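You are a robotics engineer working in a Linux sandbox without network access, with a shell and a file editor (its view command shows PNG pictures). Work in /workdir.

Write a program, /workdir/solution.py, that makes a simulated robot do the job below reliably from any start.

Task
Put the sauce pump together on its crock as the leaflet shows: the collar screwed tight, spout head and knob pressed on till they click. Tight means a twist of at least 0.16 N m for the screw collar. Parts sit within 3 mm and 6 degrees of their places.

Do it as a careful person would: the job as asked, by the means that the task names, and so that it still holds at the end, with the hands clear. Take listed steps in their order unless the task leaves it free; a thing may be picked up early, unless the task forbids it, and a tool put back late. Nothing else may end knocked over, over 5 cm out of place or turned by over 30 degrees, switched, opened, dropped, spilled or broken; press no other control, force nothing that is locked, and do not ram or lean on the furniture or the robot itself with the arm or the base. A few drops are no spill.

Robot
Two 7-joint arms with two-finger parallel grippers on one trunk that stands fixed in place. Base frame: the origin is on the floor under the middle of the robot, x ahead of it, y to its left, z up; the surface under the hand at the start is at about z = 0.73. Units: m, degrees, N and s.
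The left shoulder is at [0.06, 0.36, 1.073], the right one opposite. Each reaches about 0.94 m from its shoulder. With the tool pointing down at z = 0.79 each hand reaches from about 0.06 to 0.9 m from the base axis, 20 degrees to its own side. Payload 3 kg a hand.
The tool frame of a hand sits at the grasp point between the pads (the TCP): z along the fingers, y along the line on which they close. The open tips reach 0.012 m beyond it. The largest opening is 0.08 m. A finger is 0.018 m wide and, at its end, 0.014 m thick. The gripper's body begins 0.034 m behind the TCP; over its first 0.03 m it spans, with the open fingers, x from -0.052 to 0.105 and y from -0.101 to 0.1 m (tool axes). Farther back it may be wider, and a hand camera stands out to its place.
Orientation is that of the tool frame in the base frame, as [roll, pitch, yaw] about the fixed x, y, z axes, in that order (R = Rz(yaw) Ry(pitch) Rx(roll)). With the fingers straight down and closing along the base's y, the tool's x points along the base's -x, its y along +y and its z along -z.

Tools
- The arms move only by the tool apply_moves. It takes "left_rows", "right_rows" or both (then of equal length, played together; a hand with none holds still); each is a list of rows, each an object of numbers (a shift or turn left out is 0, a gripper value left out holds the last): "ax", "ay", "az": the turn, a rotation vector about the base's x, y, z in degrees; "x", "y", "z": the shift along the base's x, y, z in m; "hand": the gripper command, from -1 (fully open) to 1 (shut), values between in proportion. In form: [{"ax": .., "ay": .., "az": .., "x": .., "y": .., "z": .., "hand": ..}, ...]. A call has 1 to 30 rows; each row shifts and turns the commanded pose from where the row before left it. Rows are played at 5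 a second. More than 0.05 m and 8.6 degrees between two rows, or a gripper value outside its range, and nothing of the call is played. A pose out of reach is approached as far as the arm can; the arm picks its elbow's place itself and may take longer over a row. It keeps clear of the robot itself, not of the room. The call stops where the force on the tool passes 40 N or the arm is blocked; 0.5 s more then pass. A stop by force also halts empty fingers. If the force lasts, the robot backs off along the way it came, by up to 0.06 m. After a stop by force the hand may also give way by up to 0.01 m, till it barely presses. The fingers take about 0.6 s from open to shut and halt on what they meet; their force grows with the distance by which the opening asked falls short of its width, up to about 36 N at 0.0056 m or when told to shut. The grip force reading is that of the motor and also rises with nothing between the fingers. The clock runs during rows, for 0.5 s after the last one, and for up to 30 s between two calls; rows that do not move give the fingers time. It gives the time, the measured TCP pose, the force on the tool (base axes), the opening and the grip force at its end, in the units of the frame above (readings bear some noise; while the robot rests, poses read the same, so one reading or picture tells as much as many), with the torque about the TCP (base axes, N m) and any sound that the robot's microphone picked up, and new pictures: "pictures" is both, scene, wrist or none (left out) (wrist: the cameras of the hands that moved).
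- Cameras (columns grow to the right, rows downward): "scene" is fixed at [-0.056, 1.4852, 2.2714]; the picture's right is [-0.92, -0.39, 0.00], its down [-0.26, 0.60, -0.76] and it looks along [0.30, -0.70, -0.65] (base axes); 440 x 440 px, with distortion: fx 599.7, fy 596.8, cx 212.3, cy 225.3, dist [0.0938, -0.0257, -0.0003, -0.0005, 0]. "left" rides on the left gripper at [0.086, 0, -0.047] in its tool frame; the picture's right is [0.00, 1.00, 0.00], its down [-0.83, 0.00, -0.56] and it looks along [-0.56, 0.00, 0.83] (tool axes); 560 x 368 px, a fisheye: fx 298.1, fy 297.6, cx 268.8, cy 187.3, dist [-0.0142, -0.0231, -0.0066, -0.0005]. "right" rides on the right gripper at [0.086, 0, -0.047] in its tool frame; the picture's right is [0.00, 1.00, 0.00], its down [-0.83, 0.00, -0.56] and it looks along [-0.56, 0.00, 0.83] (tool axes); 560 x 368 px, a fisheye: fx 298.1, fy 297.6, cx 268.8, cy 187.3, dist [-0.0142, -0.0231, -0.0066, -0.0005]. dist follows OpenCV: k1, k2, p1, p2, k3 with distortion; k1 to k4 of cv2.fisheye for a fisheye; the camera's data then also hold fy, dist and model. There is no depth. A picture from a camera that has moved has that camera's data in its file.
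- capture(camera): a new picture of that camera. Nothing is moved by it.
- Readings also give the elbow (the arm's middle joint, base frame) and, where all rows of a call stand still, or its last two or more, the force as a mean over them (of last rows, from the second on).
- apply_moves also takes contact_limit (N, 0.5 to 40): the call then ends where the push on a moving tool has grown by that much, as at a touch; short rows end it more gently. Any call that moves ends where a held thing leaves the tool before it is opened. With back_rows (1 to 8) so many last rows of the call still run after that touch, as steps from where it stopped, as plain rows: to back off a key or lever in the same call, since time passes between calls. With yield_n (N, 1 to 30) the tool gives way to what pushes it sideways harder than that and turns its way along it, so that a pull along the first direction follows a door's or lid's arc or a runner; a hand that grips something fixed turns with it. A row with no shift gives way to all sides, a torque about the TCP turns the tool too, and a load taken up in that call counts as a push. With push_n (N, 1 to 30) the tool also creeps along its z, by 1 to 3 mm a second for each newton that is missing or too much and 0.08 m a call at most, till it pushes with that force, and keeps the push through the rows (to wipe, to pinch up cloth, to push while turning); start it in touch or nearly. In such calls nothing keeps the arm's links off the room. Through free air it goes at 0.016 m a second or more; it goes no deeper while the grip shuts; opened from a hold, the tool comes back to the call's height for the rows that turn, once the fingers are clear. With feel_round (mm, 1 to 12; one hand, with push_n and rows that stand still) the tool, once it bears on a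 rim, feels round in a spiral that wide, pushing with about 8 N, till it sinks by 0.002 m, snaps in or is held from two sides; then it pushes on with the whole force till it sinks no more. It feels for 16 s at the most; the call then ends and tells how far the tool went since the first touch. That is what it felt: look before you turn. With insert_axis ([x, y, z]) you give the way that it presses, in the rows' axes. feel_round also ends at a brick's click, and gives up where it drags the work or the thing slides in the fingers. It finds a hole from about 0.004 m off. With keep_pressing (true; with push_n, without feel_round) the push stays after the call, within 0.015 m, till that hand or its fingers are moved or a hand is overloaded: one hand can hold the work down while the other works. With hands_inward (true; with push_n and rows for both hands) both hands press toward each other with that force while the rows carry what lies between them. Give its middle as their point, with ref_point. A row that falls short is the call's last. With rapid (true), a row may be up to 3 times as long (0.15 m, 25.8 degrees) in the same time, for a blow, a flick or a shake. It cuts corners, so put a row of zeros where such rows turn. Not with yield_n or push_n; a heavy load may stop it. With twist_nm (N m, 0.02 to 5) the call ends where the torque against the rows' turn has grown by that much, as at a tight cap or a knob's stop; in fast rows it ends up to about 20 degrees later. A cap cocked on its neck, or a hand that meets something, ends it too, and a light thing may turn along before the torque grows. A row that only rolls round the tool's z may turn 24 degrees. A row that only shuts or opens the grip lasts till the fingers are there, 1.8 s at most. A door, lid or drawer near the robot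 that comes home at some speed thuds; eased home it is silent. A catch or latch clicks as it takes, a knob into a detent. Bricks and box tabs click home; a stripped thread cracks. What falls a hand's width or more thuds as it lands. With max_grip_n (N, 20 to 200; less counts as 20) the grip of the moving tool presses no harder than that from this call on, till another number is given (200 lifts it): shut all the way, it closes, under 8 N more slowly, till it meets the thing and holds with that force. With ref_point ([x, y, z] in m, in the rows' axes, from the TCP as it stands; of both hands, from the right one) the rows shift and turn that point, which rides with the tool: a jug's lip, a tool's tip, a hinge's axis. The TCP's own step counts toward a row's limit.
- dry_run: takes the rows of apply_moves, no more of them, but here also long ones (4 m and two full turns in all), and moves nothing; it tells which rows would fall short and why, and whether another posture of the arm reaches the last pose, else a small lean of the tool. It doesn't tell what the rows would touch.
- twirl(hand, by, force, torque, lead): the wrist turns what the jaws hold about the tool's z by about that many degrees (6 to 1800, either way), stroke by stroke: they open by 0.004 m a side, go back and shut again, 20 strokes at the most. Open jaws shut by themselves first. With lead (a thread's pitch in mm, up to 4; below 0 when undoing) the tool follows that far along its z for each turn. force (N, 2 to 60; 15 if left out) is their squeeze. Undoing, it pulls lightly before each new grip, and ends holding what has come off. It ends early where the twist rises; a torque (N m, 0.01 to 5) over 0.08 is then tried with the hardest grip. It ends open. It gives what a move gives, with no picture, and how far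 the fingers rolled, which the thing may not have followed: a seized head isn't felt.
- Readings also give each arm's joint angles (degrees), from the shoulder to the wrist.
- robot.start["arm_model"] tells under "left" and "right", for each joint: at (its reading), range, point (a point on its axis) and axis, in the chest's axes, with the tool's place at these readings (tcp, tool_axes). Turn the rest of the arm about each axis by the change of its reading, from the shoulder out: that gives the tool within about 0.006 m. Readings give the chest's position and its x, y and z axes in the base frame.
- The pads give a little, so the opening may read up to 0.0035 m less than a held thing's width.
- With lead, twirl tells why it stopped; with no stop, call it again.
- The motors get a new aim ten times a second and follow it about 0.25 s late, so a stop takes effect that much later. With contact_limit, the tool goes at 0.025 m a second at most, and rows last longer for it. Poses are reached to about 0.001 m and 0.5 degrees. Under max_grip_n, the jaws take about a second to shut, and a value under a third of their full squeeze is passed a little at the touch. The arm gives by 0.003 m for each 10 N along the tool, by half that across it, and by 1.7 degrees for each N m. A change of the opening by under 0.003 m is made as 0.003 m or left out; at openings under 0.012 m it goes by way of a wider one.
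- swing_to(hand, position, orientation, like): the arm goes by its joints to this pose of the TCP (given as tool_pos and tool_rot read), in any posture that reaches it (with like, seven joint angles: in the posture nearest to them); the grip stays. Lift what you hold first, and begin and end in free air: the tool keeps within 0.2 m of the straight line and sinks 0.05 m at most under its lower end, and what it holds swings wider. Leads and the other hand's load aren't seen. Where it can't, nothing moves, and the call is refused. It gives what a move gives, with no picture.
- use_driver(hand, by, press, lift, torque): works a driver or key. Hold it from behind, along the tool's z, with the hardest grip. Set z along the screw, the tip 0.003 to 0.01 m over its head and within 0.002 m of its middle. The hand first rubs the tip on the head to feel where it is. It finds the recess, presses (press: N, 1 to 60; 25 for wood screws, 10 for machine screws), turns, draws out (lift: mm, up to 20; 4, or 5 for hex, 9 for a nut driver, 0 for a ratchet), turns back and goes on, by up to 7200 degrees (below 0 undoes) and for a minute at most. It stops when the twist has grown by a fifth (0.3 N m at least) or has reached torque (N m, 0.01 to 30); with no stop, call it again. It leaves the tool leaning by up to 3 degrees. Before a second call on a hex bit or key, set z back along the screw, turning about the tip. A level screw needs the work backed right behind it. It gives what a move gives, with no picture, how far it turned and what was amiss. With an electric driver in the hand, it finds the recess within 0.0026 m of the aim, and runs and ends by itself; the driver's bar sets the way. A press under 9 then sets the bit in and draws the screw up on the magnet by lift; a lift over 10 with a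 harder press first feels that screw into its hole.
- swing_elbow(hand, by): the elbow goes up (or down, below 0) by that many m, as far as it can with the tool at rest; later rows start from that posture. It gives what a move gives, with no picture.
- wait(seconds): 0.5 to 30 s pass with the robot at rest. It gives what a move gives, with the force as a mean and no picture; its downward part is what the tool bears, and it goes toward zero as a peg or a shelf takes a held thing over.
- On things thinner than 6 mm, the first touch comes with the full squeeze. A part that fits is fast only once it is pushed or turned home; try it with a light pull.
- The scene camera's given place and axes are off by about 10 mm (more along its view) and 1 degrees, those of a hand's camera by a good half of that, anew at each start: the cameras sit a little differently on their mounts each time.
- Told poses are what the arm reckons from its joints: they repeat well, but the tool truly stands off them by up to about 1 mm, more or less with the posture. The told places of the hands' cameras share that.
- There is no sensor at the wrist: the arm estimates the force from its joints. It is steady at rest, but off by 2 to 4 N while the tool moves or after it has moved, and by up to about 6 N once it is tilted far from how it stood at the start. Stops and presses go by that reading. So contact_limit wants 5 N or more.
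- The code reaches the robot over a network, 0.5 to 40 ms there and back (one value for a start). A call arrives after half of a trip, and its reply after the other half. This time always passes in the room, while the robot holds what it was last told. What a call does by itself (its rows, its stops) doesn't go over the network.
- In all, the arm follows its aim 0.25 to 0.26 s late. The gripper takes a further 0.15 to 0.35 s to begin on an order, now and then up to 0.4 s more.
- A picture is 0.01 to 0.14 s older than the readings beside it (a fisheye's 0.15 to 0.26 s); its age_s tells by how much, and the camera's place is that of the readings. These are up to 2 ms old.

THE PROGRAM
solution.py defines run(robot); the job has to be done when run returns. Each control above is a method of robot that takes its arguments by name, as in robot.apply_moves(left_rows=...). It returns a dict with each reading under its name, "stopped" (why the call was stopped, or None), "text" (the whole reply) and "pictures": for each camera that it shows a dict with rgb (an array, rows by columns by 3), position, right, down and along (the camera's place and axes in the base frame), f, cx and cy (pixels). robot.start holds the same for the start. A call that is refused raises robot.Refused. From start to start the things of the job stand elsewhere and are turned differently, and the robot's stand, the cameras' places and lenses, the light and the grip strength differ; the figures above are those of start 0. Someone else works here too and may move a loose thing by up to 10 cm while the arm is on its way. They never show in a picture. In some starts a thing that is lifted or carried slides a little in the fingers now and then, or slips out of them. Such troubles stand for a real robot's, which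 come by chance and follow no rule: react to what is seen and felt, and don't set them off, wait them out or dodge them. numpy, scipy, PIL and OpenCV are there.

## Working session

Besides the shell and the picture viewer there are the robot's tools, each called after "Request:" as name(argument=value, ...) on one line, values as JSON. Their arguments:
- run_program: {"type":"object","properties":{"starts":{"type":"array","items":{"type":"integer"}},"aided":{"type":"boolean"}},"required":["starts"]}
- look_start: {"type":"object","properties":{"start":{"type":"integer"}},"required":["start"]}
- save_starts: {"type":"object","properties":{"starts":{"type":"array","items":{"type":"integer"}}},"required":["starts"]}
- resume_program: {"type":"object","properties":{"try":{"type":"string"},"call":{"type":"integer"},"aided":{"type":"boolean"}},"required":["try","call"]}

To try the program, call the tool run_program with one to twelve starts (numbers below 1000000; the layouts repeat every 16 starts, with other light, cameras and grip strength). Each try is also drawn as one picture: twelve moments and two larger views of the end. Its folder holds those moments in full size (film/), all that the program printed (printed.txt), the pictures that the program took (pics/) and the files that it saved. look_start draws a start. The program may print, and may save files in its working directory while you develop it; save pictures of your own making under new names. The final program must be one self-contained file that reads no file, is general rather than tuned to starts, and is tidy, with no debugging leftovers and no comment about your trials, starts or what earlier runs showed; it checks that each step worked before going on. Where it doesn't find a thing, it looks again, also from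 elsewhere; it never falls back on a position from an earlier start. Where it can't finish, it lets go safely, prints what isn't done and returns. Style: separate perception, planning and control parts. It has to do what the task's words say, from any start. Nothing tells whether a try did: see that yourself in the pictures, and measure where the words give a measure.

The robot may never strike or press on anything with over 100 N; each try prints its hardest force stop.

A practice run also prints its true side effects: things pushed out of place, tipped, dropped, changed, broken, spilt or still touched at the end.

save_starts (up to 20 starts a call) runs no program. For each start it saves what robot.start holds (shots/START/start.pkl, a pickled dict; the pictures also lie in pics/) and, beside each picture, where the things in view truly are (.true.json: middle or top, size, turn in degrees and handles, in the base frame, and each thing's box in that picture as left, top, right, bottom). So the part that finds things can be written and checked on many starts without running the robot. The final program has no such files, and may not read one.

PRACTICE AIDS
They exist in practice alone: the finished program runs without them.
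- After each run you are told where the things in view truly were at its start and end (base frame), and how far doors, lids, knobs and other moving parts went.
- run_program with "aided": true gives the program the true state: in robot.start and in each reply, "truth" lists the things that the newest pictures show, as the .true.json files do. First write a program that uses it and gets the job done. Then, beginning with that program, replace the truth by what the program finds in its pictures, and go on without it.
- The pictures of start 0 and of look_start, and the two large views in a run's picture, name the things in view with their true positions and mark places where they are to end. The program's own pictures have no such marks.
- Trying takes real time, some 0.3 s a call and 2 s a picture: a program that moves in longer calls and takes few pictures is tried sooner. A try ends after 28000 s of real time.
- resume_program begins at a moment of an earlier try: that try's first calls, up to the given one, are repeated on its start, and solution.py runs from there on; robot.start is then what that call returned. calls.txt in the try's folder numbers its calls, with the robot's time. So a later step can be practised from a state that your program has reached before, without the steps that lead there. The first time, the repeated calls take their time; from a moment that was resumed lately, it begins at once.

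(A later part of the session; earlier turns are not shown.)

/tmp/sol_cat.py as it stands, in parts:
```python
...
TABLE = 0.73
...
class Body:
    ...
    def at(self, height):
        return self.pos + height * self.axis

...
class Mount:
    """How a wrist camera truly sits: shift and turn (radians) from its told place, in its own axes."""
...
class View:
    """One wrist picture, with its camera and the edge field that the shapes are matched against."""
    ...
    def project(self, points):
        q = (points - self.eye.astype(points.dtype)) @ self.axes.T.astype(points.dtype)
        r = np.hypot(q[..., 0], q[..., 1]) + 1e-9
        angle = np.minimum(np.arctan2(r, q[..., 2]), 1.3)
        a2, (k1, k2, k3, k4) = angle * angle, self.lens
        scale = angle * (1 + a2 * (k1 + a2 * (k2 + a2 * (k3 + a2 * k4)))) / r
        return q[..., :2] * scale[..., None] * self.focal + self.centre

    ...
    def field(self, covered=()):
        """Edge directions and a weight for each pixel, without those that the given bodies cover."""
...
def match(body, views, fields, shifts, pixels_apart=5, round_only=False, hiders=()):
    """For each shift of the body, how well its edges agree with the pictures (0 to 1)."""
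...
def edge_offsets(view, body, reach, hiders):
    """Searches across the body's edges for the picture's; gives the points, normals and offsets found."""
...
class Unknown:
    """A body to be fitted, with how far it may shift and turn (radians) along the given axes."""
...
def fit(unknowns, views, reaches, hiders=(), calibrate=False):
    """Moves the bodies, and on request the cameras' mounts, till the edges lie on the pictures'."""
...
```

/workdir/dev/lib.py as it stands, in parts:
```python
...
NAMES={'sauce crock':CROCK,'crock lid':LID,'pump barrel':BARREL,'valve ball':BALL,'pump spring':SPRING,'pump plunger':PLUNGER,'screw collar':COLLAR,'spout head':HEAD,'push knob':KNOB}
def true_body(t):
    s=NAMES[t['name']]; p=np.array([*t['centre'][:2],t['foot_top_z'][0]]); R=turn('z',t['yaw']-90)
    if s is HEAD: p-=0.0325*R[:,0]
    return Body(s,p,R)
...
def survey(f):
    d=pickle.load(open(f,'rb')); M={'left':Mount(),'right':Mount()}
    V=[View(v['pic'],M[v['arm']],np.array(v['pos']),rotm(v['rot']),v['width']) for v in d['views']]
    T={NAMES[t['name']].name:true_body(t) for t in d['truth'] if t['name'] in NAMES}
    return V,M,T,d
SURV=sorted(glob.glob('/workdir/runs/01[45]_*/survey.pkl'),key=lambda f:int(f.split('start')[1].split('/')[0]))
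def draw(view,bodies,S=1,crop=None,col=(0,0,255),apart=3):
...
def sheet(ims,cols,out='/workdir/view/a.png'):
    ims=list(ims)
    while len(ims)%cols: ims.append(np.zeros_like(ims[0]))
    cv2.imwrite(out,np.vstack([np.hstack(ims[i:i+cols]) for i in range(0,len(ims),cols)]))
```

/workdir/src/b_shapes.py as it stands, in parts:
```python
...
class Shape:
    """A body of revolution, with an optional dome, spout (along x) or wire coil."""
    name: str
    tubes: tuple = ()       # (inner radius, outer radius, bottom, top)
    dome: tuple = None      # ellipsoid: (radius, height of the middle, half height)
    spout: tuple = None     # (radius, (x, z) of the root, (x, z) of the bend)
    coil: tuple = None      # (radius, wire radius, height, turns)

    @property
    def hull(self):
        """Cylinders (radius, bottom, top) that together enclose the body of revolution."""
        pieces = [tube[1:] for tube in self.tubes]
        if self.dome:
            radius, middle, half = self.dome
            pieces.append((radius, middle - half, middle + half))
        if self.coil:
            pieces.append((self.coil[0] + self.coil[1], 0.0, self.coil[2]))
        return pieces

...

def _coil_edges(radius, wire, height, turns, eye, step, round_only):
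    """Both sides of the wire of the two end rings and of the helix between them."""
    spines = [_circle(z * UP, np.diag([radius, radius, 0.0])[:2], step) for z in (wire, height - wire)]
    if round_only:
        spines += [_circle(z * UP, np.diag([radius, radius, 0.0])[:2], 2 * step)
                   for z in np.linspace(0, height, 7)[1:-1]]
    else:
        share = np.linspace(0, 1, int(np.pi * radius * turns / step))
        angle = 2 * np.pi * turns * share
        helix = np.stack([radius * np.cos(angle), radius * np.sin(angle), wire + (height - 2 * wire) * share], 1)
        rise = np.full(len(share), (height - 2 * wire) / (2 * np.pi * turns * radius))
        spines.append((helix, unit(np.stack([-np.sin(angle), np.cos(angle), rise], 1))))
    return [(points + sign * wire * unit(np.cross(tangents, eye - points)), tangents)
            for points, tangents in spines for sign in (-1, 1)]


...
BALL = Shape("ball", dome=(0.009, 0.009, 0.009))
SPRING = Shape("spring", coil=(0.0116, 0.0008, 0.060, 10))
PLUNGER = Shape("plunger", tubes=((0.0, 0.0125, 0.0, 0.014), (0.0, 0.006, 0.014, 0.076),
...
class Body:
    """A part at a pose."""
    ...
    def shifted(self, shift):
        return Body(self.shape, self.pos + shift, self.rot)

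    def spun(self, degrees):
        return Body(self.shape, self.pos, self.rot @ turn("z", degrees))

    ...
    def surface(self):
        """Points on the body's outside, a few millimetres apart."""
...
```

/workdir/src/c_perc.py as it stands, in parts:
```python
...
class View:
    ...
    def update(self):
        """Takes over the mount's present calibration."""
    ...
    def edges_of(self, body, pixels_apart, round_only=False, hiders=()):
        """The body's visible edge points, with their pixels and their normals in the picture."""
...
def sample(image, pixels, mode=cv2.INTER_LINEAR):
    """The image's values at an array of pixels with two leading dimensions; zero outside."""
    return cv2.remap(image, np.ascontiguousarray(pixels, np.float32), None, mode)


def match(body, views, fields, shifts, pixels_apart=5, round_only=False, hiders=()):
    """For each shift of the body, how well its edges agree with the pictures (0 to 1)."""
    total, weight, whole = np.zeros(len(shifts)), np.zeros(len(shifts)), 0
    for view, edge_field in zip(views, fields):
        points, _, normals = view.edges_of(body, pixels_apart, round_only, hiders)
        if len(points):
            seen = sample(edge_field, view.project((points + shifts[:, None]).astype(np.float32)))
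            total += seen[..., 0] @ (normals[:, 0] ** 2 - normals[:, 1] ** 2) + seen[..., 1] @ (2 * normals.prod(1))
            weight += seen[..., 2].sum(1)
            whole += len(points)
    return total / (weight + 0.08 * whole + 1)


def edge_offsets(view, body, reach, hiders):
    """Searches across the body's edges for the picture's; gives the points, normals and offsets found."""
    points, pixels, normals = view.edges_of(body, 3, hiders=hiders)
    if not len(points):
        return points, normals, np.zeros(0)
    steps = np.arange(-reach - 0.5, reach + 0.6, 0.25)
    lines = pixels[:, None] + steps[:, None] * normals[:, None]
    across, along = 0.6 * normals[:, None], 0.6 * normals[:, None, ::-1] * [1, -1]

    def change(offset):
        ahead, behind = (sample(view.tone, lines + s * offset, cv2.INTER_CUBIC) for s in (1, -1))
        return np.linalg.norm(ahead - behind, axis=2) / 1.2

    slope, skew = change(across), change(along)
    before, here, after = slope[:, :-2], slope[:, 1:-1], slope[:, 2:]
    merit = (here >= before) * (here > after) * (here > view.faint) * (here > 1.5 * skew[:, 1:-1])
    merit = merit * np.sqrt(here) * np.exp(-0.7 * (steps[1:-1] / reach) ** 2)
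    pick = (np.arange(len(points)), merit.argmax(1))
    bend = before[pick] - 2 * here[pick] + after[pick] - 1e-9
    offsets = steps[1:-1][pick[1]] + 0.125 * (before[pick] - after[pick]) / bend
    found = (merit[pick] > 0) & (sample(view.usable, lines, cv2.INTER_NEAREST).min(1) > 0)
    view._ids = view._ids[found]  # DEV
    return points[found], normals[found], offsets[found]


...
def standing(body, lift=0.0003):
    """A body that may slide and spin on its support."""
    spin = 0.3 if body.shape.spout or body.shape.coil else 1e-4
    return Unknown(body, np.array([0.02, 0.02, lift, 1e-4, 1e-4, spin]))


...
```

View /workdir/view/a.png

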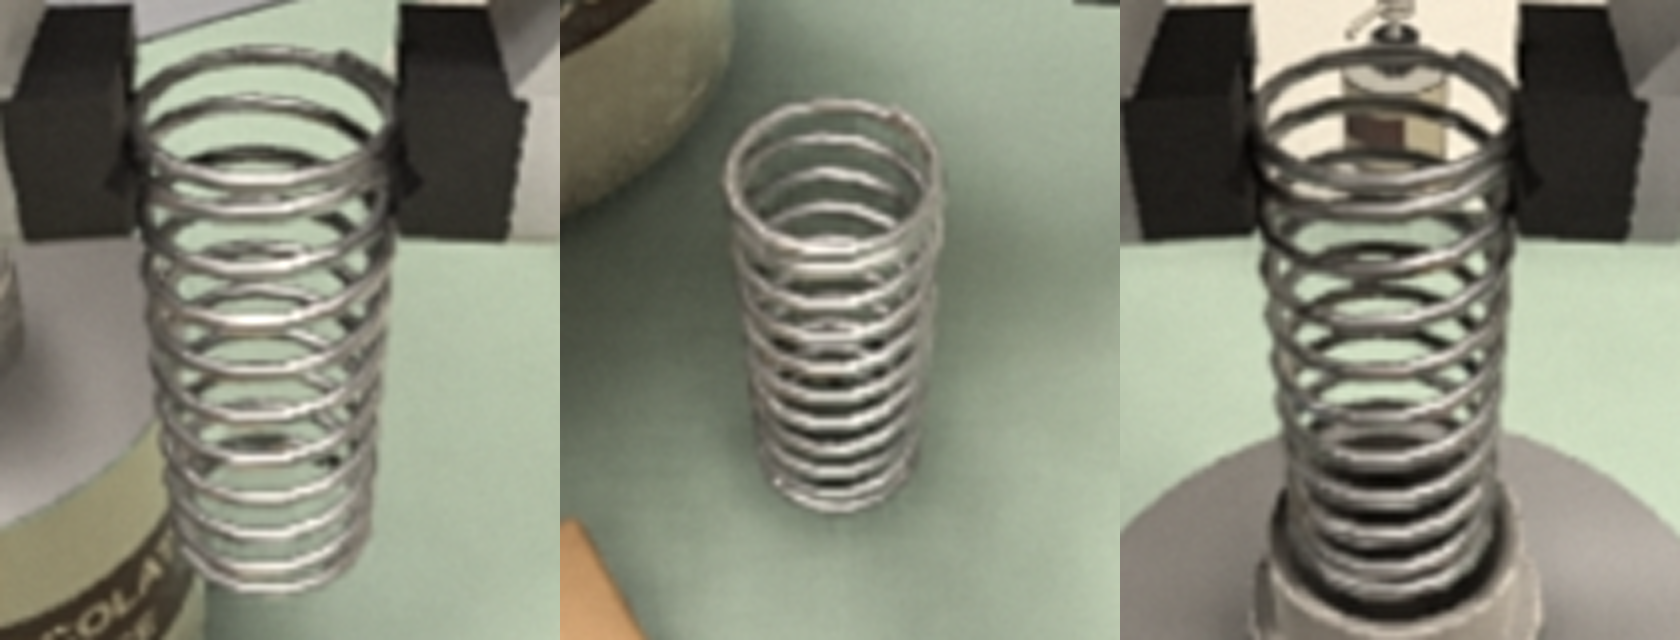

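```bash
cd /workdir; cat > dev/t3.py <<'EOF'
from lib import *
from scipy.optimize import minimize
M=Mount(); M.spread=np.array([.001]*3+[.003]*3)
def ld(n,run='006'):
    e=pickle.load(open(f'/workdir/runs/{run}_start13/{n}.pkl','rb')); return View(e['pic'],M,e['pos'],e['rot'],e['width']),{NAMES[t['name']].name:true_body(t) for t in e['truth'] if t['name'] in NAMES}
VV=[ld(n) for n in ('lid_pre','barrel_pre','plunger_pre','ball_pre','spring_pre')]
M.spread=np.array([.005]*3+[.015]*3)
for k in range(2):
  for v,T in VV[:3]:
    us=[Unknown(b,np.array([3e-4]*3+[1e-4]*3)) for n,b in T.items() if n in('lid','crock','collar','knob','plunger') and 0.7<b.pos[2]<0.74]
    fit(us,[v],(12,9,6,4,3,2) if k==0 else (3,2),calibrate=True)
print(M.error); M.spread=np.array([.001]*3+[.003]*3)
ims=[]
for name in ('spring_held','spring_pre'):
    v,T=ld(name); b0=T['spring']; F=[v.field()]
    g=np.arange(-.004,.0041,0.0005); S=np.array([[x,y,z] for x in g for y in g for z in (-.001,0,.001)])
    res=[]
    for turns in np.arange(8,10.6,0.25):
        sh=Shape('spring',coil=(0.0112,0.00085,0.06,turns)); b=Body(sh,b0.pos,b0.rot)
        sc=[(match(b.spun(a),[v],F,S),a) for a in range(0,360,30)]; s,a=max(sc,key=lambda t:t[0].max())
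        res.append((s.max(),turns,b.spun(a).shifted(S[s.argmax()]),a))
    print([(round(r[0],2),r[1],r[3]) for r in res])
    b=max(res,key=lambda r:r[0])[2]; fit([Unknown(b,np.array([.003]*3+[.02,.02,.3]))],[v],(1.5,1.5,1,1))
    u=v.project(b.at(.03)[None])[0]; ims.append(draw(v,[b],5,(round(u[0])-60,round(u[1])-80,round(u[0])+60,round(u[1])+80),apart=2))
sheet(ims,2)
EOF
cd dev; python t3.py
```

```text
[-0.00042348  0.00114719  0.00455312 -0.00130494  0.00138311  0.00884212]
[(np.float64(0.45), np.float64(8.0), 150), (np.float64(0.43), np.float64(8.25), 150), (np.float64(0.42), np.float64(8.5), 300), (np.float64(0.43), np.float64(8.75), 210), (np.float64(0.44), np.float64(9.0), 180), (np.float64(0.44), np.float64(9.25), 150), (np.float64(0.44), np.float64(9.5), 90), (np.float64(0.45), np.float64(9.75), 300), (np.float64(0.45), np.float64(10.0), 240), (np.float64(0.46), np.float64(10.25), 240), (np.float64(0.43), np.float64(10.5), 240)]
[(np.float64(0.43), np.float64(8.0), 300), (np.float64(0.42), np.float64(8.25), 210), (np.float64(0.42), np.float64(8.5), 120), (np.float64(0.41), np.float64(8.75), 150), (np.float64(0.42), np.float64(9.0), 300), (np.float64(0.42), np.float64(9.25), 210), (np.float64(0.42), np.float64(9.5), 90), (np.float64(0.42), np.float64(9.75), 300), (np.float64(0.43), np.float64(10.0), 300), (np.float64(0.42), np.float64(10.25), 300), (np.float64(0.42), np.float64(10.5), 210)]
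```

View /workdir/view/a.png

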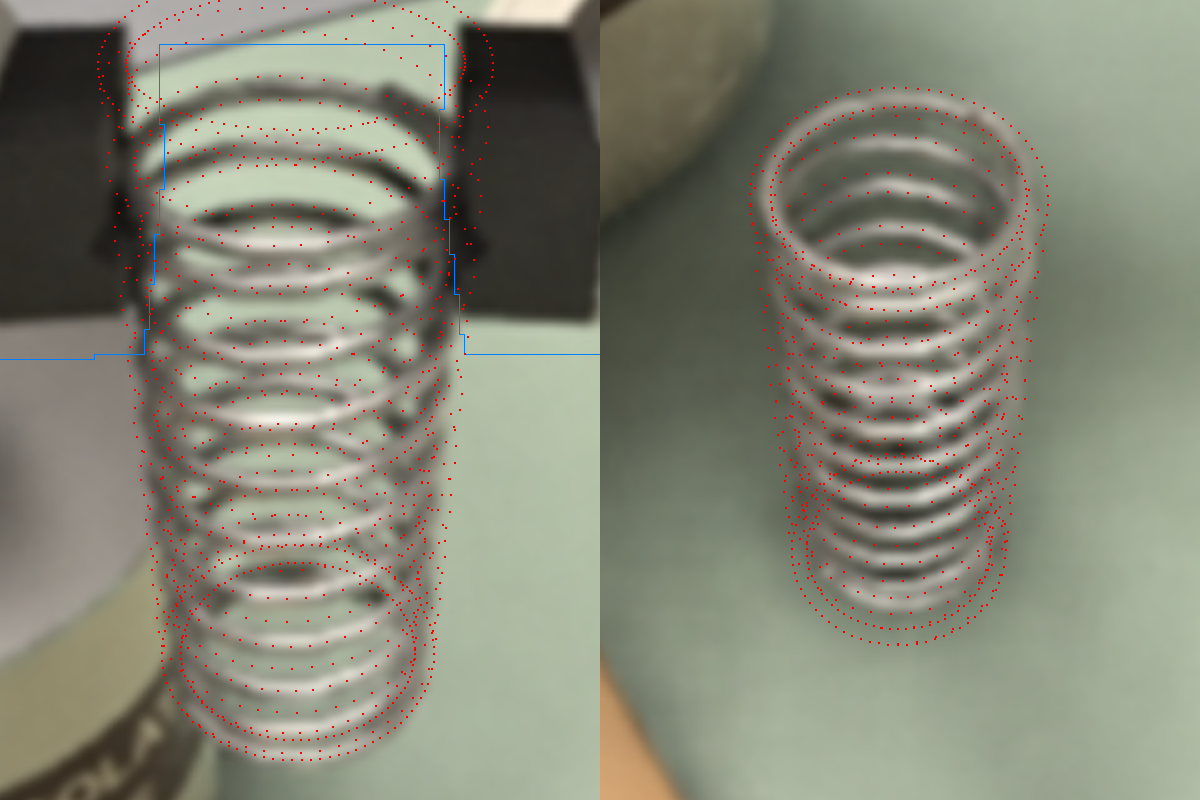

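```bash
cd /workdir; cat > dev/t4.py <<'EOF'
from lib import *
B,C,V=pickle.load(open('/tmp/s0.pkl','rb'))
b=B['spring']; ims=[]
def ringpts(r,z): 
    a=np.linspace(0,2*np.pi,90); return b.pos+np.c_[r*np.cos(a),r*np.sin(a),z+0*a]
for n in ('spring0','spring1','spring2'):
    v=C[n]; u=v.project(b.at(.03)[None])[0]; S=6; x0,y0=round(u[0])-45,round(u[1])-70
    im=cv2.resize(v.rgb.astype('u1')[y0:y0+140,x0:x0+90,::-1],None,fx=S,fy=S,interpolation=cv2.INTER_CUBIC)
    for r,z,c in ((.011,.057,(0,0,255)),(.011,.002,(0,0,255))):
        for p in v.project(ringpts(r,z)): cv2.circle(im,(int((p[0]-x0+.5)*S),int((p[1]-y0+.5)*S)),1,c,-1)
    ims.append(im[::-1,::-1].copy())
sheet(ims,3); print(b.pos)
EOF
cd dev; python t4.py
```

```text
[ 0.53  -0.123  0.73 ]
```

View /workdir/view/a.png

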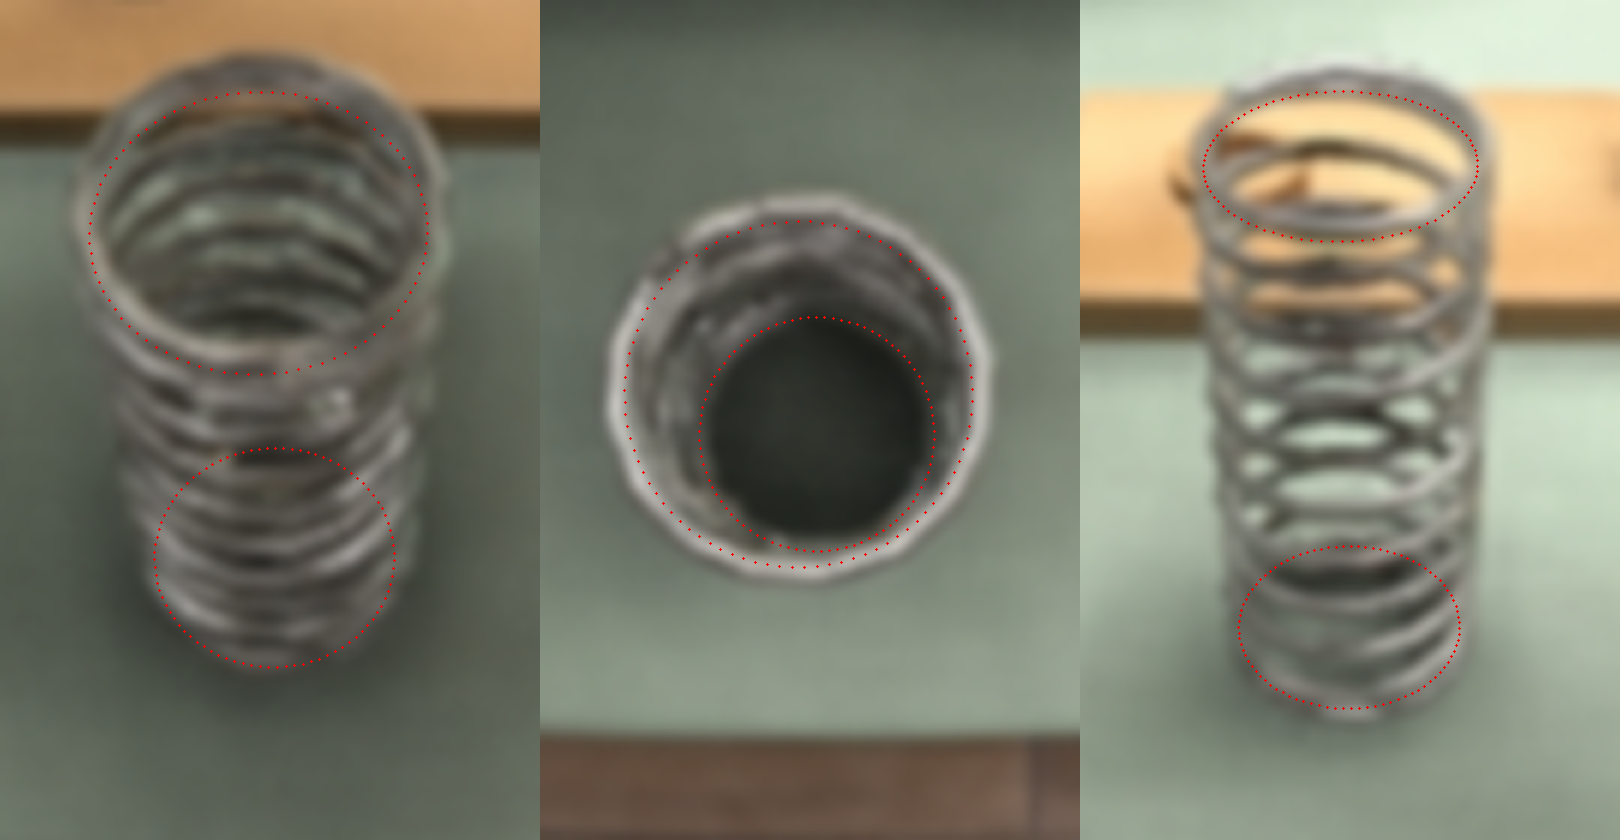

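```bash
cd /workdir; cat > dev/t4.py <<'EOF'
from lib import *
B,C,V=pickle.load(open('/tmp/s0.pkl','rb'))
b0=B['spring']; vs=[C['spring0'],C['spring2']]; F=[v.field() for v in vs]
g=np.arange(-.001,.0011,0.0005); S=np.array([[x,y,0] for x in g for y in g])
res=[]
for turns in np.arange(8,11.1,0.25):
    sh=Shape('spring',coil=(0.0117,0.0008,0.06,turns)); b=Body(sh,b0.pos,b0.rot)
    sc=[(match(b.spun(a),vs,F,S),a) for a in range(0,360,30)]; s,a=max(sc,key=lambda t:t[0].max())
    print(turns,a,round(s.max(),3),round(min(x.max() for x,_ in sc),3))
# score profile of the plain tube model along x, y and z
for name,sh,ro in (('tube',Shape('spring',tubes=((0.0108,0.0125,0,0.06),)),False),('rings',Shape('spring',coil=(0.0117,0.0008,0.06,10)),True)):
  b=Body(sh,b0.pos,b0.rot); d=np.arange(-12,13)*0.001
  for vv in (vs[:1],vs[1:],V):
    FF=[v.field() for v in vv]
    print(name,len(vv),'x',np.round(match(b,vv,FF,d[:,None]*[1,0,0],round_only=ro)*100).astype(int).tolist())
    print(name,len(vv),'y',np.round(match(b,vv,FF,d[:,None]*[0,1,0],round_only=ro)*100).astype(int).tolist())
EOF
cd dev; python t4.py
```

```text
8.0 120 0.403 0.374
8.25 30 0.39 0.374
8.5 210 0.392 0.369
8.75 210 0.393 0.368
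9.0 120 0.398 0.365
9.25 120 0.407 0.374
9.5 30 0.403 0.373
9.75 30 0.391 0.37
10.0 210 0.393 0.372
10.25 150 0.406 0.369
10.5 150 0.405 0.37
10.75 150 0.397 0.366
11.0 150 0.398 0.369
tube 1 x [26, 20, 20, 26, 26, 27, 31, 36, 40, 41, 47, 48, 52, 52, 46, 37, 25, 20, 17, 17, 14, 13, 10, 13, 10]
tube 1 y [-15, -17, -9, -4, 0, 2, 4, 13, 19, 30, 37, 47, 52, 40, 32, 21, 15, 8, 1, -7, -10, -9, -14, -17, -19]
tube 1 x [22, 24, 27, 35, 41, 44, 47, 53, 56, 61, 61, 59, 55, 47, 39, 35, 31, 29, 30, 31, 30, 29, 30, 30, 30]
tube 1 y [-14, -14, -12, -10, -8, -5, -3, 0, 5, 13, 22, 50, 55, 41, 19, 8, 4, 1, -4, -10, -11, -11, -11, -10, -12]
tube 12 x [-7, -4, -1, 3, 8, 11, 14, 19, 25, 35, 43, 49, 52, 50, 45, 38, 29, 21, 14, 9, 5, 2, -2, -5, -6]
tube 12 y [1, 4, 7, 11, 14, 18, 22, 28, 34, 39, 44, 49, 52, 52, 50, 45, 38, 31, 25, 21, 17, 13, 10, 7, 5]
rings 1 x [16, 14, 17, 23, 23, 21, 23, 29, 32, 31, 31, 32, 34, 38, 36, 33, 28, 25, 25, 24, 25, 24, 24, 24, 22]
rings 1 y [-10, -11, -10, -4, -1, 6, 7, 10, 17, 22, 27, 32, 34, 32, 26, 21, 19, 15, 11, 6, 0, -4, -8, -11, -12]
rings 1 x [25, 27, 28, 30, 32, 35, 38, 39, 41, 40, 40, 41, 39, 38, 36, 35, 37, 34, 30, 26, 26, 27, 28, 30, 32]
rings 1 y [-8, -7, -3, 1, 4, 5, 6, 10, 14, 21, 31, 39, 39, 34, 25, 20, 15, 12, 9, 6, 5, 2, 0, 1, 0]
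rings 12 x [-7, -6, -3, -1, 0, 3, 6, 9, 13, 17, 20, 22, 24, 25, 24, 22, 18, 13, 8, 3, -1, -4, -5, -6, -8]
rings 12 y [-1, 1, 3, 5, 8, 11, 13, 15, 17, 20, 21, 23, 24, 25, 25, 23, 21, 18, 15, 13, 11, 9, 6, 4, 2]
```

```bash
cd /workdir; python - <<'EOF'
import re
s=open('src/b_shapes.py').read()
a=s.index('def _coil_edges'); b=s.index('CROCK = ')
s=s[:a]+s[b:]
s=s.replace('''        if self.coil:
            curves += _coil_edges(*self.coil, eye, step, round_only)
''','').replace('''        if self.coil:
            pieces.append((self.coil[0] + self.coil[1], 0.0, self.coil[2]))
''','').replace('''    coil: tuple = None      # (radius, wire radius, height, turns)
''','').replace('an optional dome, spout (along x) or wire coil','an optional dome or spout (along x)').replace('coil=(0.0116, 0.0008, 0.060, 10)','tubes=((0.0108, 0.0125, 0.0, 0.060),)')
open('src/b_shapes.py','w').write(s)
s=open('src/c_perc.py').read()
s=s.replace('body.shape.spout or body.shape.coil','body.shape.spout')
open('src/c_perc.py','w').write(s)
EOF
cat > dev/cal.py <<'EOF'
from lib import *
def calibrated(f):
    V,M,T,d=survey(f)
    B={n:Body(b.shape,b.pos.copy(),b.rot.copy()) for n,b in T.items()}
    fit([standing(B[n]) for n in ('crock','lid','collar')],V,(12,10,8,6,4,3,2),calibrate=True)
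    fit([standing(b) for n,b in B.items()],V,(3,2,1.5,1.5),calibrate=True)
    for m in M.values(): m.spread=np.array([.001]*3+[.003]*3)
    for v in V: v.update()
    return V,M,T,B,d
EOF
cat > dev/t5.py <<'EOF'
from cal import *
X,Y=np.meshgrid(np.arange(1.0,0.36,-0.003),np.arange(0.5,-0.5,-0.003),indexing='ij'); G=np.dstack([X,Y,X*0+TABLE])
core=(X>0.5)&(X<0.8)&(abs(Y)<0.22)
ims=[]
for f in SURV[:12]:
    V,M,T,B,d=calibrated(f); cnt=0; seen=0; o=[]
    for v in V:
        uv=v.project(G); rgb=cv2.GaussianBlur(v.rgb,(0,0),0.8); L=np.log(rgb+8)
        ch=np.dstack([L[...,1]-(L[...,0]+L[...,2])/2,L[...,0]-L[...,2]])
        ok=sample(v.usable*(rgb.max(2)<248).astype('u1'),uv,cv2.INTER_NEAREST)>0; c=sample(ch,uv)
        m=np.median(c[ok&core],0); dd=c-m
        h=B['spout head']; hv=sample(ch,v.project(h.surface()[None]))[0]; 
        free=ok&(abs(dd[...,0])<0.04)&(abs(dd[...,1])<0.07); cnt=cnt+free; seen=seen+ok
        o.append(np.round(m,2).tolist())
    print(f.split('/')[-2],o[0],o[3],o[6],o[9])
    im=np.dstack([np.minimum(cnt,4)*60]*3).astype('u1'); im[seen==0]=(80,0,0)
    for b in B.values(): im[int(round((1.0-b.pos[0])/.003)),int(round((0.5-b.pos[1])/.003))]=(0,0,255)
    ims.append(cv2.resize(im,None,fx=1.5,fy=1.5,interpolation=cv2.INTER_NEAREST))
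sheet(ims,3)
EOF
cd dev; python t5.py
```

```text
014_start0 [0.05999999865889549, 0.14000000059604645] [0.07000000029802322, 0.15000000596046448] [0.09000000357627869, 0.029999999329447746] [0.09000000357627869, 0.03999999910593033]
014_start1 [0.10000000149011612, 0.0] [0.10000000149011612, 0.009999999776482582] [0.10999999940395355, -0.019999999552965164] [0.10999999940395355, -0.009999999776482582]
014_start2 [0.11999999731779099, -0.07999999821186066] [0.10999999940395355, -0.07000000029802322] [0.10999999940395355, 0.0] [0.10999999940395355, 0.009999999776482582]
015_start3 [0.07999999821186066, 0.03999999910593033] [0.07999999821186066, 0.07999999821186066] [0.07000000029802322, 0.1599999964237213] [0.07000000029802322, 0.17000000178813934]
015_start4 [0.07000000029802322, -0.05999999865889549] [0.07000000029802322, -0.05999999865889549] [0.07000000029802322, -0.09000000357627869] [0.07000000029802322, -0.09000000357627869]
015_start5 [0.07999999821186066, 0.07000000029802322] [0.07999999821186066, 0.07999999821186066] [0.09000000357627869, 0.09000000357627869] [0.09000000357627869, 0.09000000357627869]
015_start6 [0.09000000357627869, 0.019999999552965164] [0.09000000357627869, 0.029999999329447746] [0.09000000357627869, -0.03999999910593033] [0.09000000357627869, -0.009999999776482582]
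015_start7 [0.11999999731779099, 0.07000000029802322] [0.11999999731779099, 0.07000000029802322] [0.11999999731779099, 0.029999999329447746] [0.11999999731779099, 0.029999999329447746]
015_start8 [0.10999999940395355, 0.18000000715255737] [0.11999999731779099, 0.18000000715255737] [0.12999999523162842, 0.11999999731779099] [0.12999999523162842, 0.12999999523162842]
015_start9 [0.10999999940395355, 0.10999999940395355] [0.10999999940395355, 0.10999999940395355] [0.10000000149011612, 0.18000000715255737] [0.10000000149011612, 0.1899999976158142]
015_start10 [0.10999999940395355, 0.07000000029802322] [0.10999999940395355, 0.07000000029802322] [0.10999999940395355, 0.09000000357627869] [0.10999999940395355, 0.09000000357627869]
015_start11 [0.10000000149011612, 0.09000000357627869] [0.10000000149011612, 0.07999999821186066] [0.10000000149011612, 0.12999999523162842] [0.10000000149011612, 0.12999999523162842]
```

View /workdir/view/a.png

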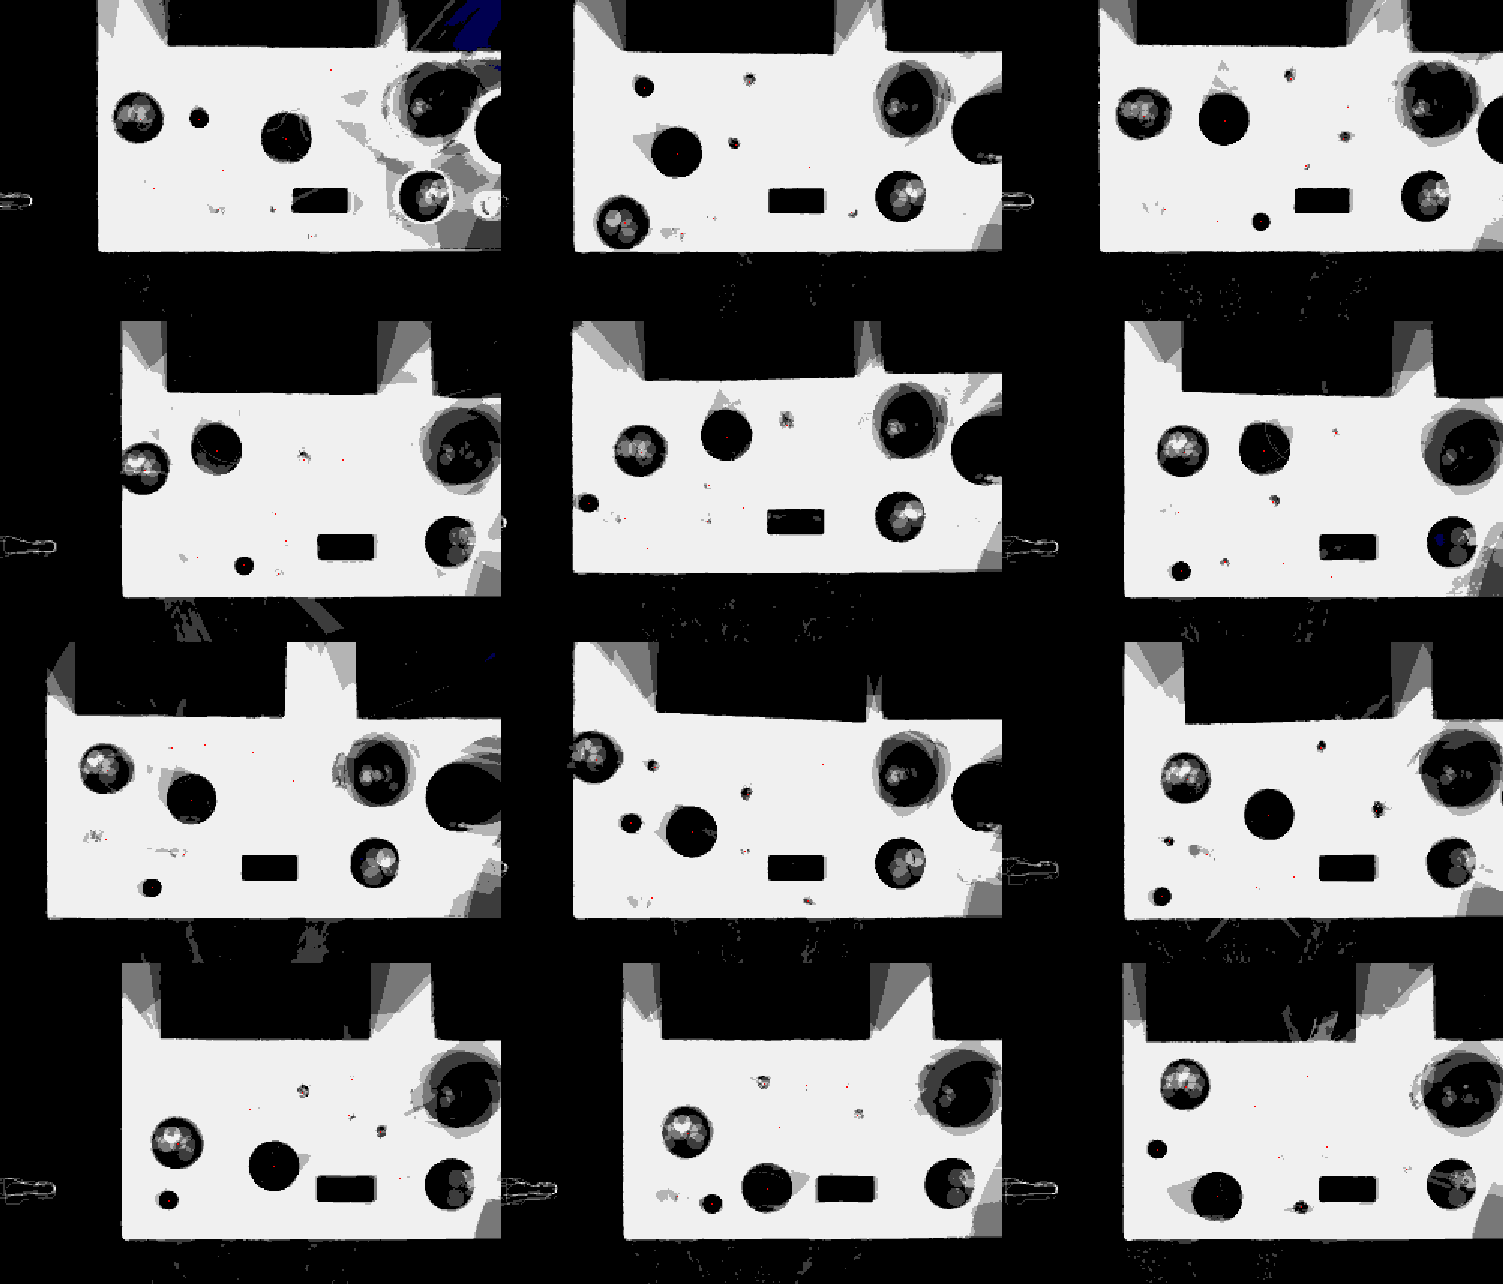

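```bash
cd /workdir; python - <<'EOF'
s=open('src/c_perc.py').read()
a=s.index('def match('); b=s.index('def edge_offsets')
s=s[:a]+'''def votes(body, views, fields, shifts, pixels_apart=3, round_only=False, hiders=()):
    """Per view and shift of the body: the edge points that the picture bears out, and those it can judge."""
    agreeing, judged = np.zeros((2, len(views), len(shifts)))
    for i, (view, edge_field) in enumerate(zip(views, fields)):
        points, _, normals = view.edges_of(body, pixels_apart, round_only, hiders)
        if len(points):
            seen = sample(edge_field, view.project((points + shifts[:, None]).astype(np.float32)))
            agreeing[i] = seen[..., 0] @ (normals[:, 0] ** 2 - normals[:, 1] ** 2)
            agreeing[i] += seen[..., 1] @ (2 * normals.prod(1))
            judged[i] = 0.92 * seen[..., 2].sum(1) + 0.08 * len(points)
    return agreeing, judged


def match(body, views, fields=None, shifts=np.zeros((1, 3)), **options):
    """For each shift of the body, how well its edges agree with the pictures (0 to 1)."""
    agreeing, judged = votes(body, views, fields or [view.field() for view in views], shifts, **options)
    return agreeing.sum(0) / (judged.sum(0) + 1)


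def scan(body, views, fields, area, slack=0.0, round_only=False, cell=0.003, tile=20):
    """Tries the body all over an area ((x0, x1), (y0, y1)); gives the best places with their scores."""
    xs, ys = (np.arange(low, high, cell) for low, high in area)
    agreeing, judged = np.zeros((2, len(views), len(xs), len(ys)))
    for i, j in itertools.product(range(0, len(xs), tile), range(0, len(ys), tile)):
        grid = np.stack(np.meshgrid(xs[i:i + tile], ys[j:j + tile], body.pos[2], indexing="ij"), -1)[:, :, 0]
        middle = Body(body.shape, grid.mean((0, 1)), body.rot)
        counts = votes(middle, views, fields, grid.reshape(-1, 3) - middle.pos, 6, round_only)
        for total, count in zip((agreeing, judged), counts):
            total[:, i:i + tile, j:j + tile] = count.reshape(len(views), *grid.shape[:2])
    if slack:
        width = 1 + 2 * round(slack / cell)
        agreeing = ndimage.uniform_filter(ndimage.maximum_filter(agreeing, (1, width, width)), (1, width, width))
    score = agreeing.sum(0) / (judged.sum(0) + 1)
    peaks = np.argwhere(score == ndimage.maximum_filter(score, 7))
    peaks = sorted(peaks, key=lambda peak: -score[tuple(peak)])[:6]
    return [(score[i, j], Body(body.shape, np.array([xs[i], ys[j], body.pos[2]]), body.rot)) for i, j in peaks]


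'''+s[b:]
open('src/c_perc.py','w').write(s)
EOF
cat > dev/t6.py <<'EOF'
from cal import *
AREA=((0.44,0.93),(-0.42,0.44))
for f in SURV[int(sys.argv[1])::2]:
    V,M,T,d=survey(f); t0=time.time(); F=[v.field() for v in V]; out=f.split('/')[-2]
    B={}
    for s in (CROCK,LID,COLLAR):
        r=scan(Body(s,TABLE*UP),V,F,AREA,slack=0.009); B[s.name]=r[0][1]
        far=[x for x in r if np.linalg.norm(x[1].pos-T[s.name].pos)>0.02]
        out+=f" {s.name} {r[0][0]:.2f}/{far[0][0]:.2f} e{np.linalg.norm(r[0][1].pos-T[s.name].pos)*1e3:.0f}"
    fit([standing(b) for b in B.values()],V,(12,10,8,6,4,3,2),calibrate=True)
    for m in M.values(): m.spread=np.array([.002]*3+[.005]*3)
    for v in V: v.update()
    out+=f" t={time.time()-t0:.0f}\n   "; B={}
    for s in SHAPES:
        F=[v.field(B.values()) for v in V]
        r=scan(Body(s,TABLE*UP),V,F,AREA,round_only=True); rr=[]
        for sc,b in r:
            if s.spout:
                b=max((b.spun(a) for a in range(0,360,5)),key=lambda c:match(c,V,F,pixels_apart=6)[0])
            fit([standing(b)],V,(3,2,1.5),hiders=list(B.values())); rr.append((match(b,V,F)[0],sc,b))
        rr.sort(key=lambda t:-t[0]); B[s.name]=rr[0][2]
        far=[x for x in rr if np.linalg.norm(x[2].pos-T[s.name].pos)>0.01]
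        out+=f" {s.name[:4]} {rr[0][0]:.2f}({rr[0][1]:.2f})/{far[0][0]:.2f} e{np.linalg.norm(rr[0][2].pos-T[s.name].pos)*1e3:.0f}"
    print(out,f"t={time.time()-t0:.0f}",flush=True)
EOF
cd dev; export OMP_NUM_THREADS=1 OPENBLAS_NUM_THREADS=1; python t6.py 0 > /tmp/o0 & python t6.py 1 > /tmp/o1; wait; cat /tmp/o0 /tmp/o1
```

```text
014_start0 crock 0.69/0.32 e5 lid 0.75/0.73 e3 collar 0.78/0.42 e1 t=13
    croc 0.76(0.71)/0.25 e1 lid 0.78(0.76)/0.76 e1 barr 0.70(0.66)/0.21 e1 coll 0.82(0.79)/0.40 e1 knob 0.88(0.87)/0.62 e1 spou 0.60(0.53)/0.33 e1 plun 0.63(0.56)/0.29 e1 spri 0.56(0.54)/0.29 e1 ball 0.71(0.67)/0.71 e268 t=46
014_start2 crock 0.73/0.28 e4 lid 0.66/0.66 e589 collar 0.78/0.38 e3 t=14
    croc 0.79(0.78)/0.21 e1 lid 0.77(0.76)/0.72 e1 barr 0.53(0.51)/0.22 e1 coll 0.82(0.81)/0.34 e1 knob 0.90(0.89)/0.58 e1 spou 0.59(0.44)/0.30 e1 plun 0.52(0.46)/0.27 e0 spri 0.56(0.55)/0.28 e1 ball 0.67(0.60)/0.67 e184 t=46
015_start4 crock 0.66/0.27 e1 lid 0.70/0.70 e530 collar 0.71/0.40 e2 t=14
    croc 0.76(0.72)/0.22 e2 lid 0.78(0.76)/0.78 e532 barr 0.64(0.56)/0.16 e1 coll 0.77(0.74)/0.34 e1 knob 0.85(0.84)/0.55 e2 spou 0.57(0.41)/0.36 e1 plun 0.59(0.51)/0.25 e1 spri 0.49(0.44)/0.30 e1 ball 0.66(0.61)/0.66 e271 t=46
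015_start6 crock 0.74/0.30 e2 lid 0.77/0.77 e563 collar 0.78/0.44 e2 t=14
    croc 0.81(0.77)/0.23 e1 lid 0.80(0.79)/0.80 e564 barr 0.60(0.54)/0.21 e2 coll 0.82(0.80)/0.41 e1 knob 0.87(0.87)/0.74 e1 spou 0.60(0.46)/0.37 e1 plun 0.52(0.45)/0.27 e1 spri 0.49(0.45)/0.32 e1 ball 0.65(0.58)/0.61 e1 t=47
015_start8 crock 0.72/0.33 e5 lid 0.75/0.75 e563 collar 0.59/0.44 e4 t=14
    croc 0.82(0.80)/0.27 e0 lid 0.77(0.76)/0.70 e2 barr 0.61(0.58)/0.28 e1 coll 0.81(0.80)/0.39 e1 knob 0.87(0.86)/0.55 e2 spou 0.63(0.53)/0.31 e1 plun 0.62(0.58)/0.33 e1 spri 0.45(0.42)/0.35 e1 ball 0.66(0.64)/0.66 e78 t=47
015_start10 crock 0.66/0.34 e1 lid 0.74/0.73 e1 collar 0.69/0.45 e3 t=14
    croc 0.80(0.80)/0.26 e1 lid 0.84(0.82)/0.71 e1 barr 0.64(0.61)/0.27 e2 coll 0.84(0.84)/0.38 e0 knob 0.87(0.85)/0.51 e1 spou 0.67(0.54)/0.34 e0 plun 0.59(0.52)/0.32 e0 spri 0.47(0.45)/0.35 e1 ball 0.67(0.60)/0.67 e161 t=46
015_start12 crock 0.66/0.29 e3 lid 0.70/0.70 e552 collar 0.70/0.42 e1 t=12
    croc 0.80(0.78)/0.24 e1 lid 0.81(0.80)/0.79 e0 barr 0.59(0.52)/0.19 e1 coll 0.83(0.80)/0.42 e2 knob 0.86(0.86)/0.76 e1 spou 0.60(0.48)/0.26 e1 plun 0.58(0.50)/0.24 e1 spri 0.54(0.53)/0.33 e0 ball 0.67(0.62)/0.67 e74 t=42
015_start15 crock 0.74/0.32 e1 lid 0.73/0.73 e581 collar 0.72/0.46 e2 t=12
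    croc 0.83(0.79)/0.27 e1 lid 0.81(0.79)/0.72 e1 barr 0.60(0.55)/0.24 e1 coll 0.83(0.83)/0.38 e0 knob 0.85(0.85)/0.63 e1 spou 0.61(0.46)/0.39 e0 plun 0.58(0.51)/0.34 e1 spri 0.55(0.50)/0.37 e0 ball 0.69(0.64)/0.69 e98 t=46
014_start1 crock 0.75/0.33 e2 lid 0.83/0.76 e3 collar 0.76/0.45 e2 t=13
    croc 0.80(0.80)/0.22 e1 lid 0.82(0.81)/0.69 e1 barr 0.64(0.63)/0.19 e1 coll 0.79(0.79)/0.34 e1 knob 0.89(0.89)/0.79 e1 spou 0.60(0.47)/0.30 e1 plun 0.61(0.56)/0.28 e1 spri 0.46(0.44)/0.29 e1 ball 0.70(0.64)/0.70 e86 t=47
015_start3 crock 0.68/0.35 e3 lid 0.74/0.74 e627 collar 0.68/0.45 e4 t=14
    croc 0.80(0.79)/0.27 e1 lid 0.79(0.78)/0.73 e0 barr 0.71(0.66)/0.28 e1 coll 0.83(0.81)/0.39 e1 knob 0.91(0.89)/0.56 e0 spou 0.59(0.44)/0.36 e1 plun 0.69(0.58)/0.31 e1 spri 0.55(0.51)/0.33 e1 ball 0.70(0.63)/0.70 e174 t=45
015_start5 crock 0.68/0.32 e3 lid 0.67/0.67 e556 collar 0.70/0.39 e5 t=13
    croc 0.82(0.81)/0.26 e2 lid 0.81(0.81)/0.76 e1 barr 0.68(0.63)/0.28 e1 coll 0.85(0.85)/0.38 e0 knob 0.86(0.85)/0.58 e1 spou 0.65(0.54)/0.36 e2 plun 0.59(0.54)/0.33 e2 spri 0.55(0.51)/0.34 e0 ball 0.71(0.66)/0.71 e61 t=46
015_start7 crock 0.76/0.30 e5 lid 0.70/0.70 e649 collar 0.70/0.44 e3 t=14
    croc 0.83(0.79)/0.25 e1 lid 0.80(0.79)/0.80 e642 barr 0.60(0.59)/0.20 e1 coll 0.80(0.79)/0.42 e0 knob 0.88(0.87)/0.60 e0 spou 0.65(0.56)/0.39 e1 plun 0.58(0.50)/0.29 e1 spri 0.58(0.53)/0.29 e1 ball 0.66(0.64)/0.66 e222 t=46
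015_start9 crock 0.68/0.30 e1 lid 0.69/0.69 e542 collar 0.60/0.44 e2 t=14
    croc 0.82(0.80)/0.25 e1 lid 0.84(0.84)/0.74 e0 barr 0.62(0.57)/0.29 e1 coll 0.84(0.83)/0.38 e1 knob 0.86(0.87)/0.60 e1 spou 0.66(0.53)/0.34 e1 plun 0.58(0.54)/0.31 e1 spri 0.50(0.48)/0.33 e1 ball 0.70(0.63)/0.70 e141 t=47
015_start11 crock 0.67/0.32 e4 lid 0.66/0.66 e505 collar 0.74/0.41 e1 t=13
    croc 0.79(0.76)/0.26 e1 lid 0.79(0.77)/0.67 e2 barr 0.63(0.62)/0.28 e0 coll 0.86(0.85)/0.37 e1 knob 0.87(0.87)/0.55 e0 spou 0.62(0.50)/0.31 e1 plun 0.58(0.51)/0.34 e1 spri 0.54(0.51)/0.35 e1 ball 0.64(0.60)/0.64 e227 t=45
015_start14 crock 0.76/0.32 e2 lid 0.77/0.77 e545 collar 0.77/0.45 e1 t=12
    croc 0.80(0.77)/0.25 e2 lid 0.78(0.78)/0.78 e1 barr 0.57(0.50)/0.20 e1 coll 0.82(0.80)/0.36 e1 knob 0.89(0.88)/0.72 e1 spou 0.57(0.42)/0.37 e2 plun 0.56(0.49)/0.25 e1 spri 0.52(0.51)/0.31 e1 ball 0.67(0.66)/0.56 e1 t=43
```

```bash
cd /workdir; cat > dev/t7.py <<'EOF'
from cal import *
ims=[]
for f in (SURV[4],SURV[6]):
    V,M,T,B,d=calibrated(f)
    t=[t for t in d['truth'] if t['name']=='large tier'][0]
    b=Body(LID,np.array([*t['centre'][:2],TABLE])); fit([standing(b)],V,(3,2,1.5))
    for body,idx in ((b,(6,7,8)),(B['lid'],(1,2))):
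        for i in idx:
            u=V[i].project(body.at(.01)[None])[0]; ims.append(draw(V[i],[body],2.5,(round(u[0])-66,round(u[1])-66,round(u[0])+66,round(u[1])+66)))
        for lift in (0.0003,0.01):
            c=Body(LID,body.pos.copy()); fit([standing(c,lift)],V,(3,2,1.5,1.5))
            o=np.concatenate([edge_offsets(v,c,3,())[2] for v in V]); print(np.round(c.pos,4),round(match(c,V)[0],2),np.round(np.percentile(abs(o),[25,50,75]),2))
sheet(ims,5)
EOF
cd dev; python t7.py
```

```text
[ 0.6097 -0.2958  0.7296] 0.67 [0.53 1.19 1.99]
[ 0.6103 -0.2968  0.7267] 0.76 [0.63 1.17 1.8 ]
[0.7378 0.2212 0.729 ] 0.71 [0.21 0.43 0.81]
[0.7378 0.2212 0.7289] 0.71 [0.21 0.42 0.8 ]
[ 0.5581 -0.2473  0.7295] 0.71 [0.4  0.96 1.79]
[ 0.5581 -0.2473  0.7286] 0.73 [0.41 0.96 1.84]
[0.7446 0.2866 0.7292] 0.7 [0.16 0.37 0.86]
[0.7446 0.2866 0.7291] 0.7 [0.16 0.37 0.89]Traceback (most recent call last):
  File "/workdir/dev/t7.py", line 13, in <module>
    sheet(ims,5)
    ~~~~~^^^^^^^
  File "/workdir/dev/lib.py", line 35, in sheet
    cv2.imwrite(out,np.vstack([np.hstack(ims[i:i+cols]) for i in range(0,len(ims),cols)]))
                               ~~~~~~~~~^^^^^^^^^^^^^^^
    return _nx.concatenate(arrs, 1, dtype=dtype, casting=casting)
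           ~~~~~~~~~~~~~~~^^^^^^^^^^^^^^^^^^^^^^^^^^^^^^^^^^^^^^^
ValueError: all the input array dimensions except for the concatenation axis must match exactly, but along dimension 0, the array at index 0 has size 330 and the array at index 1 has size 329
```

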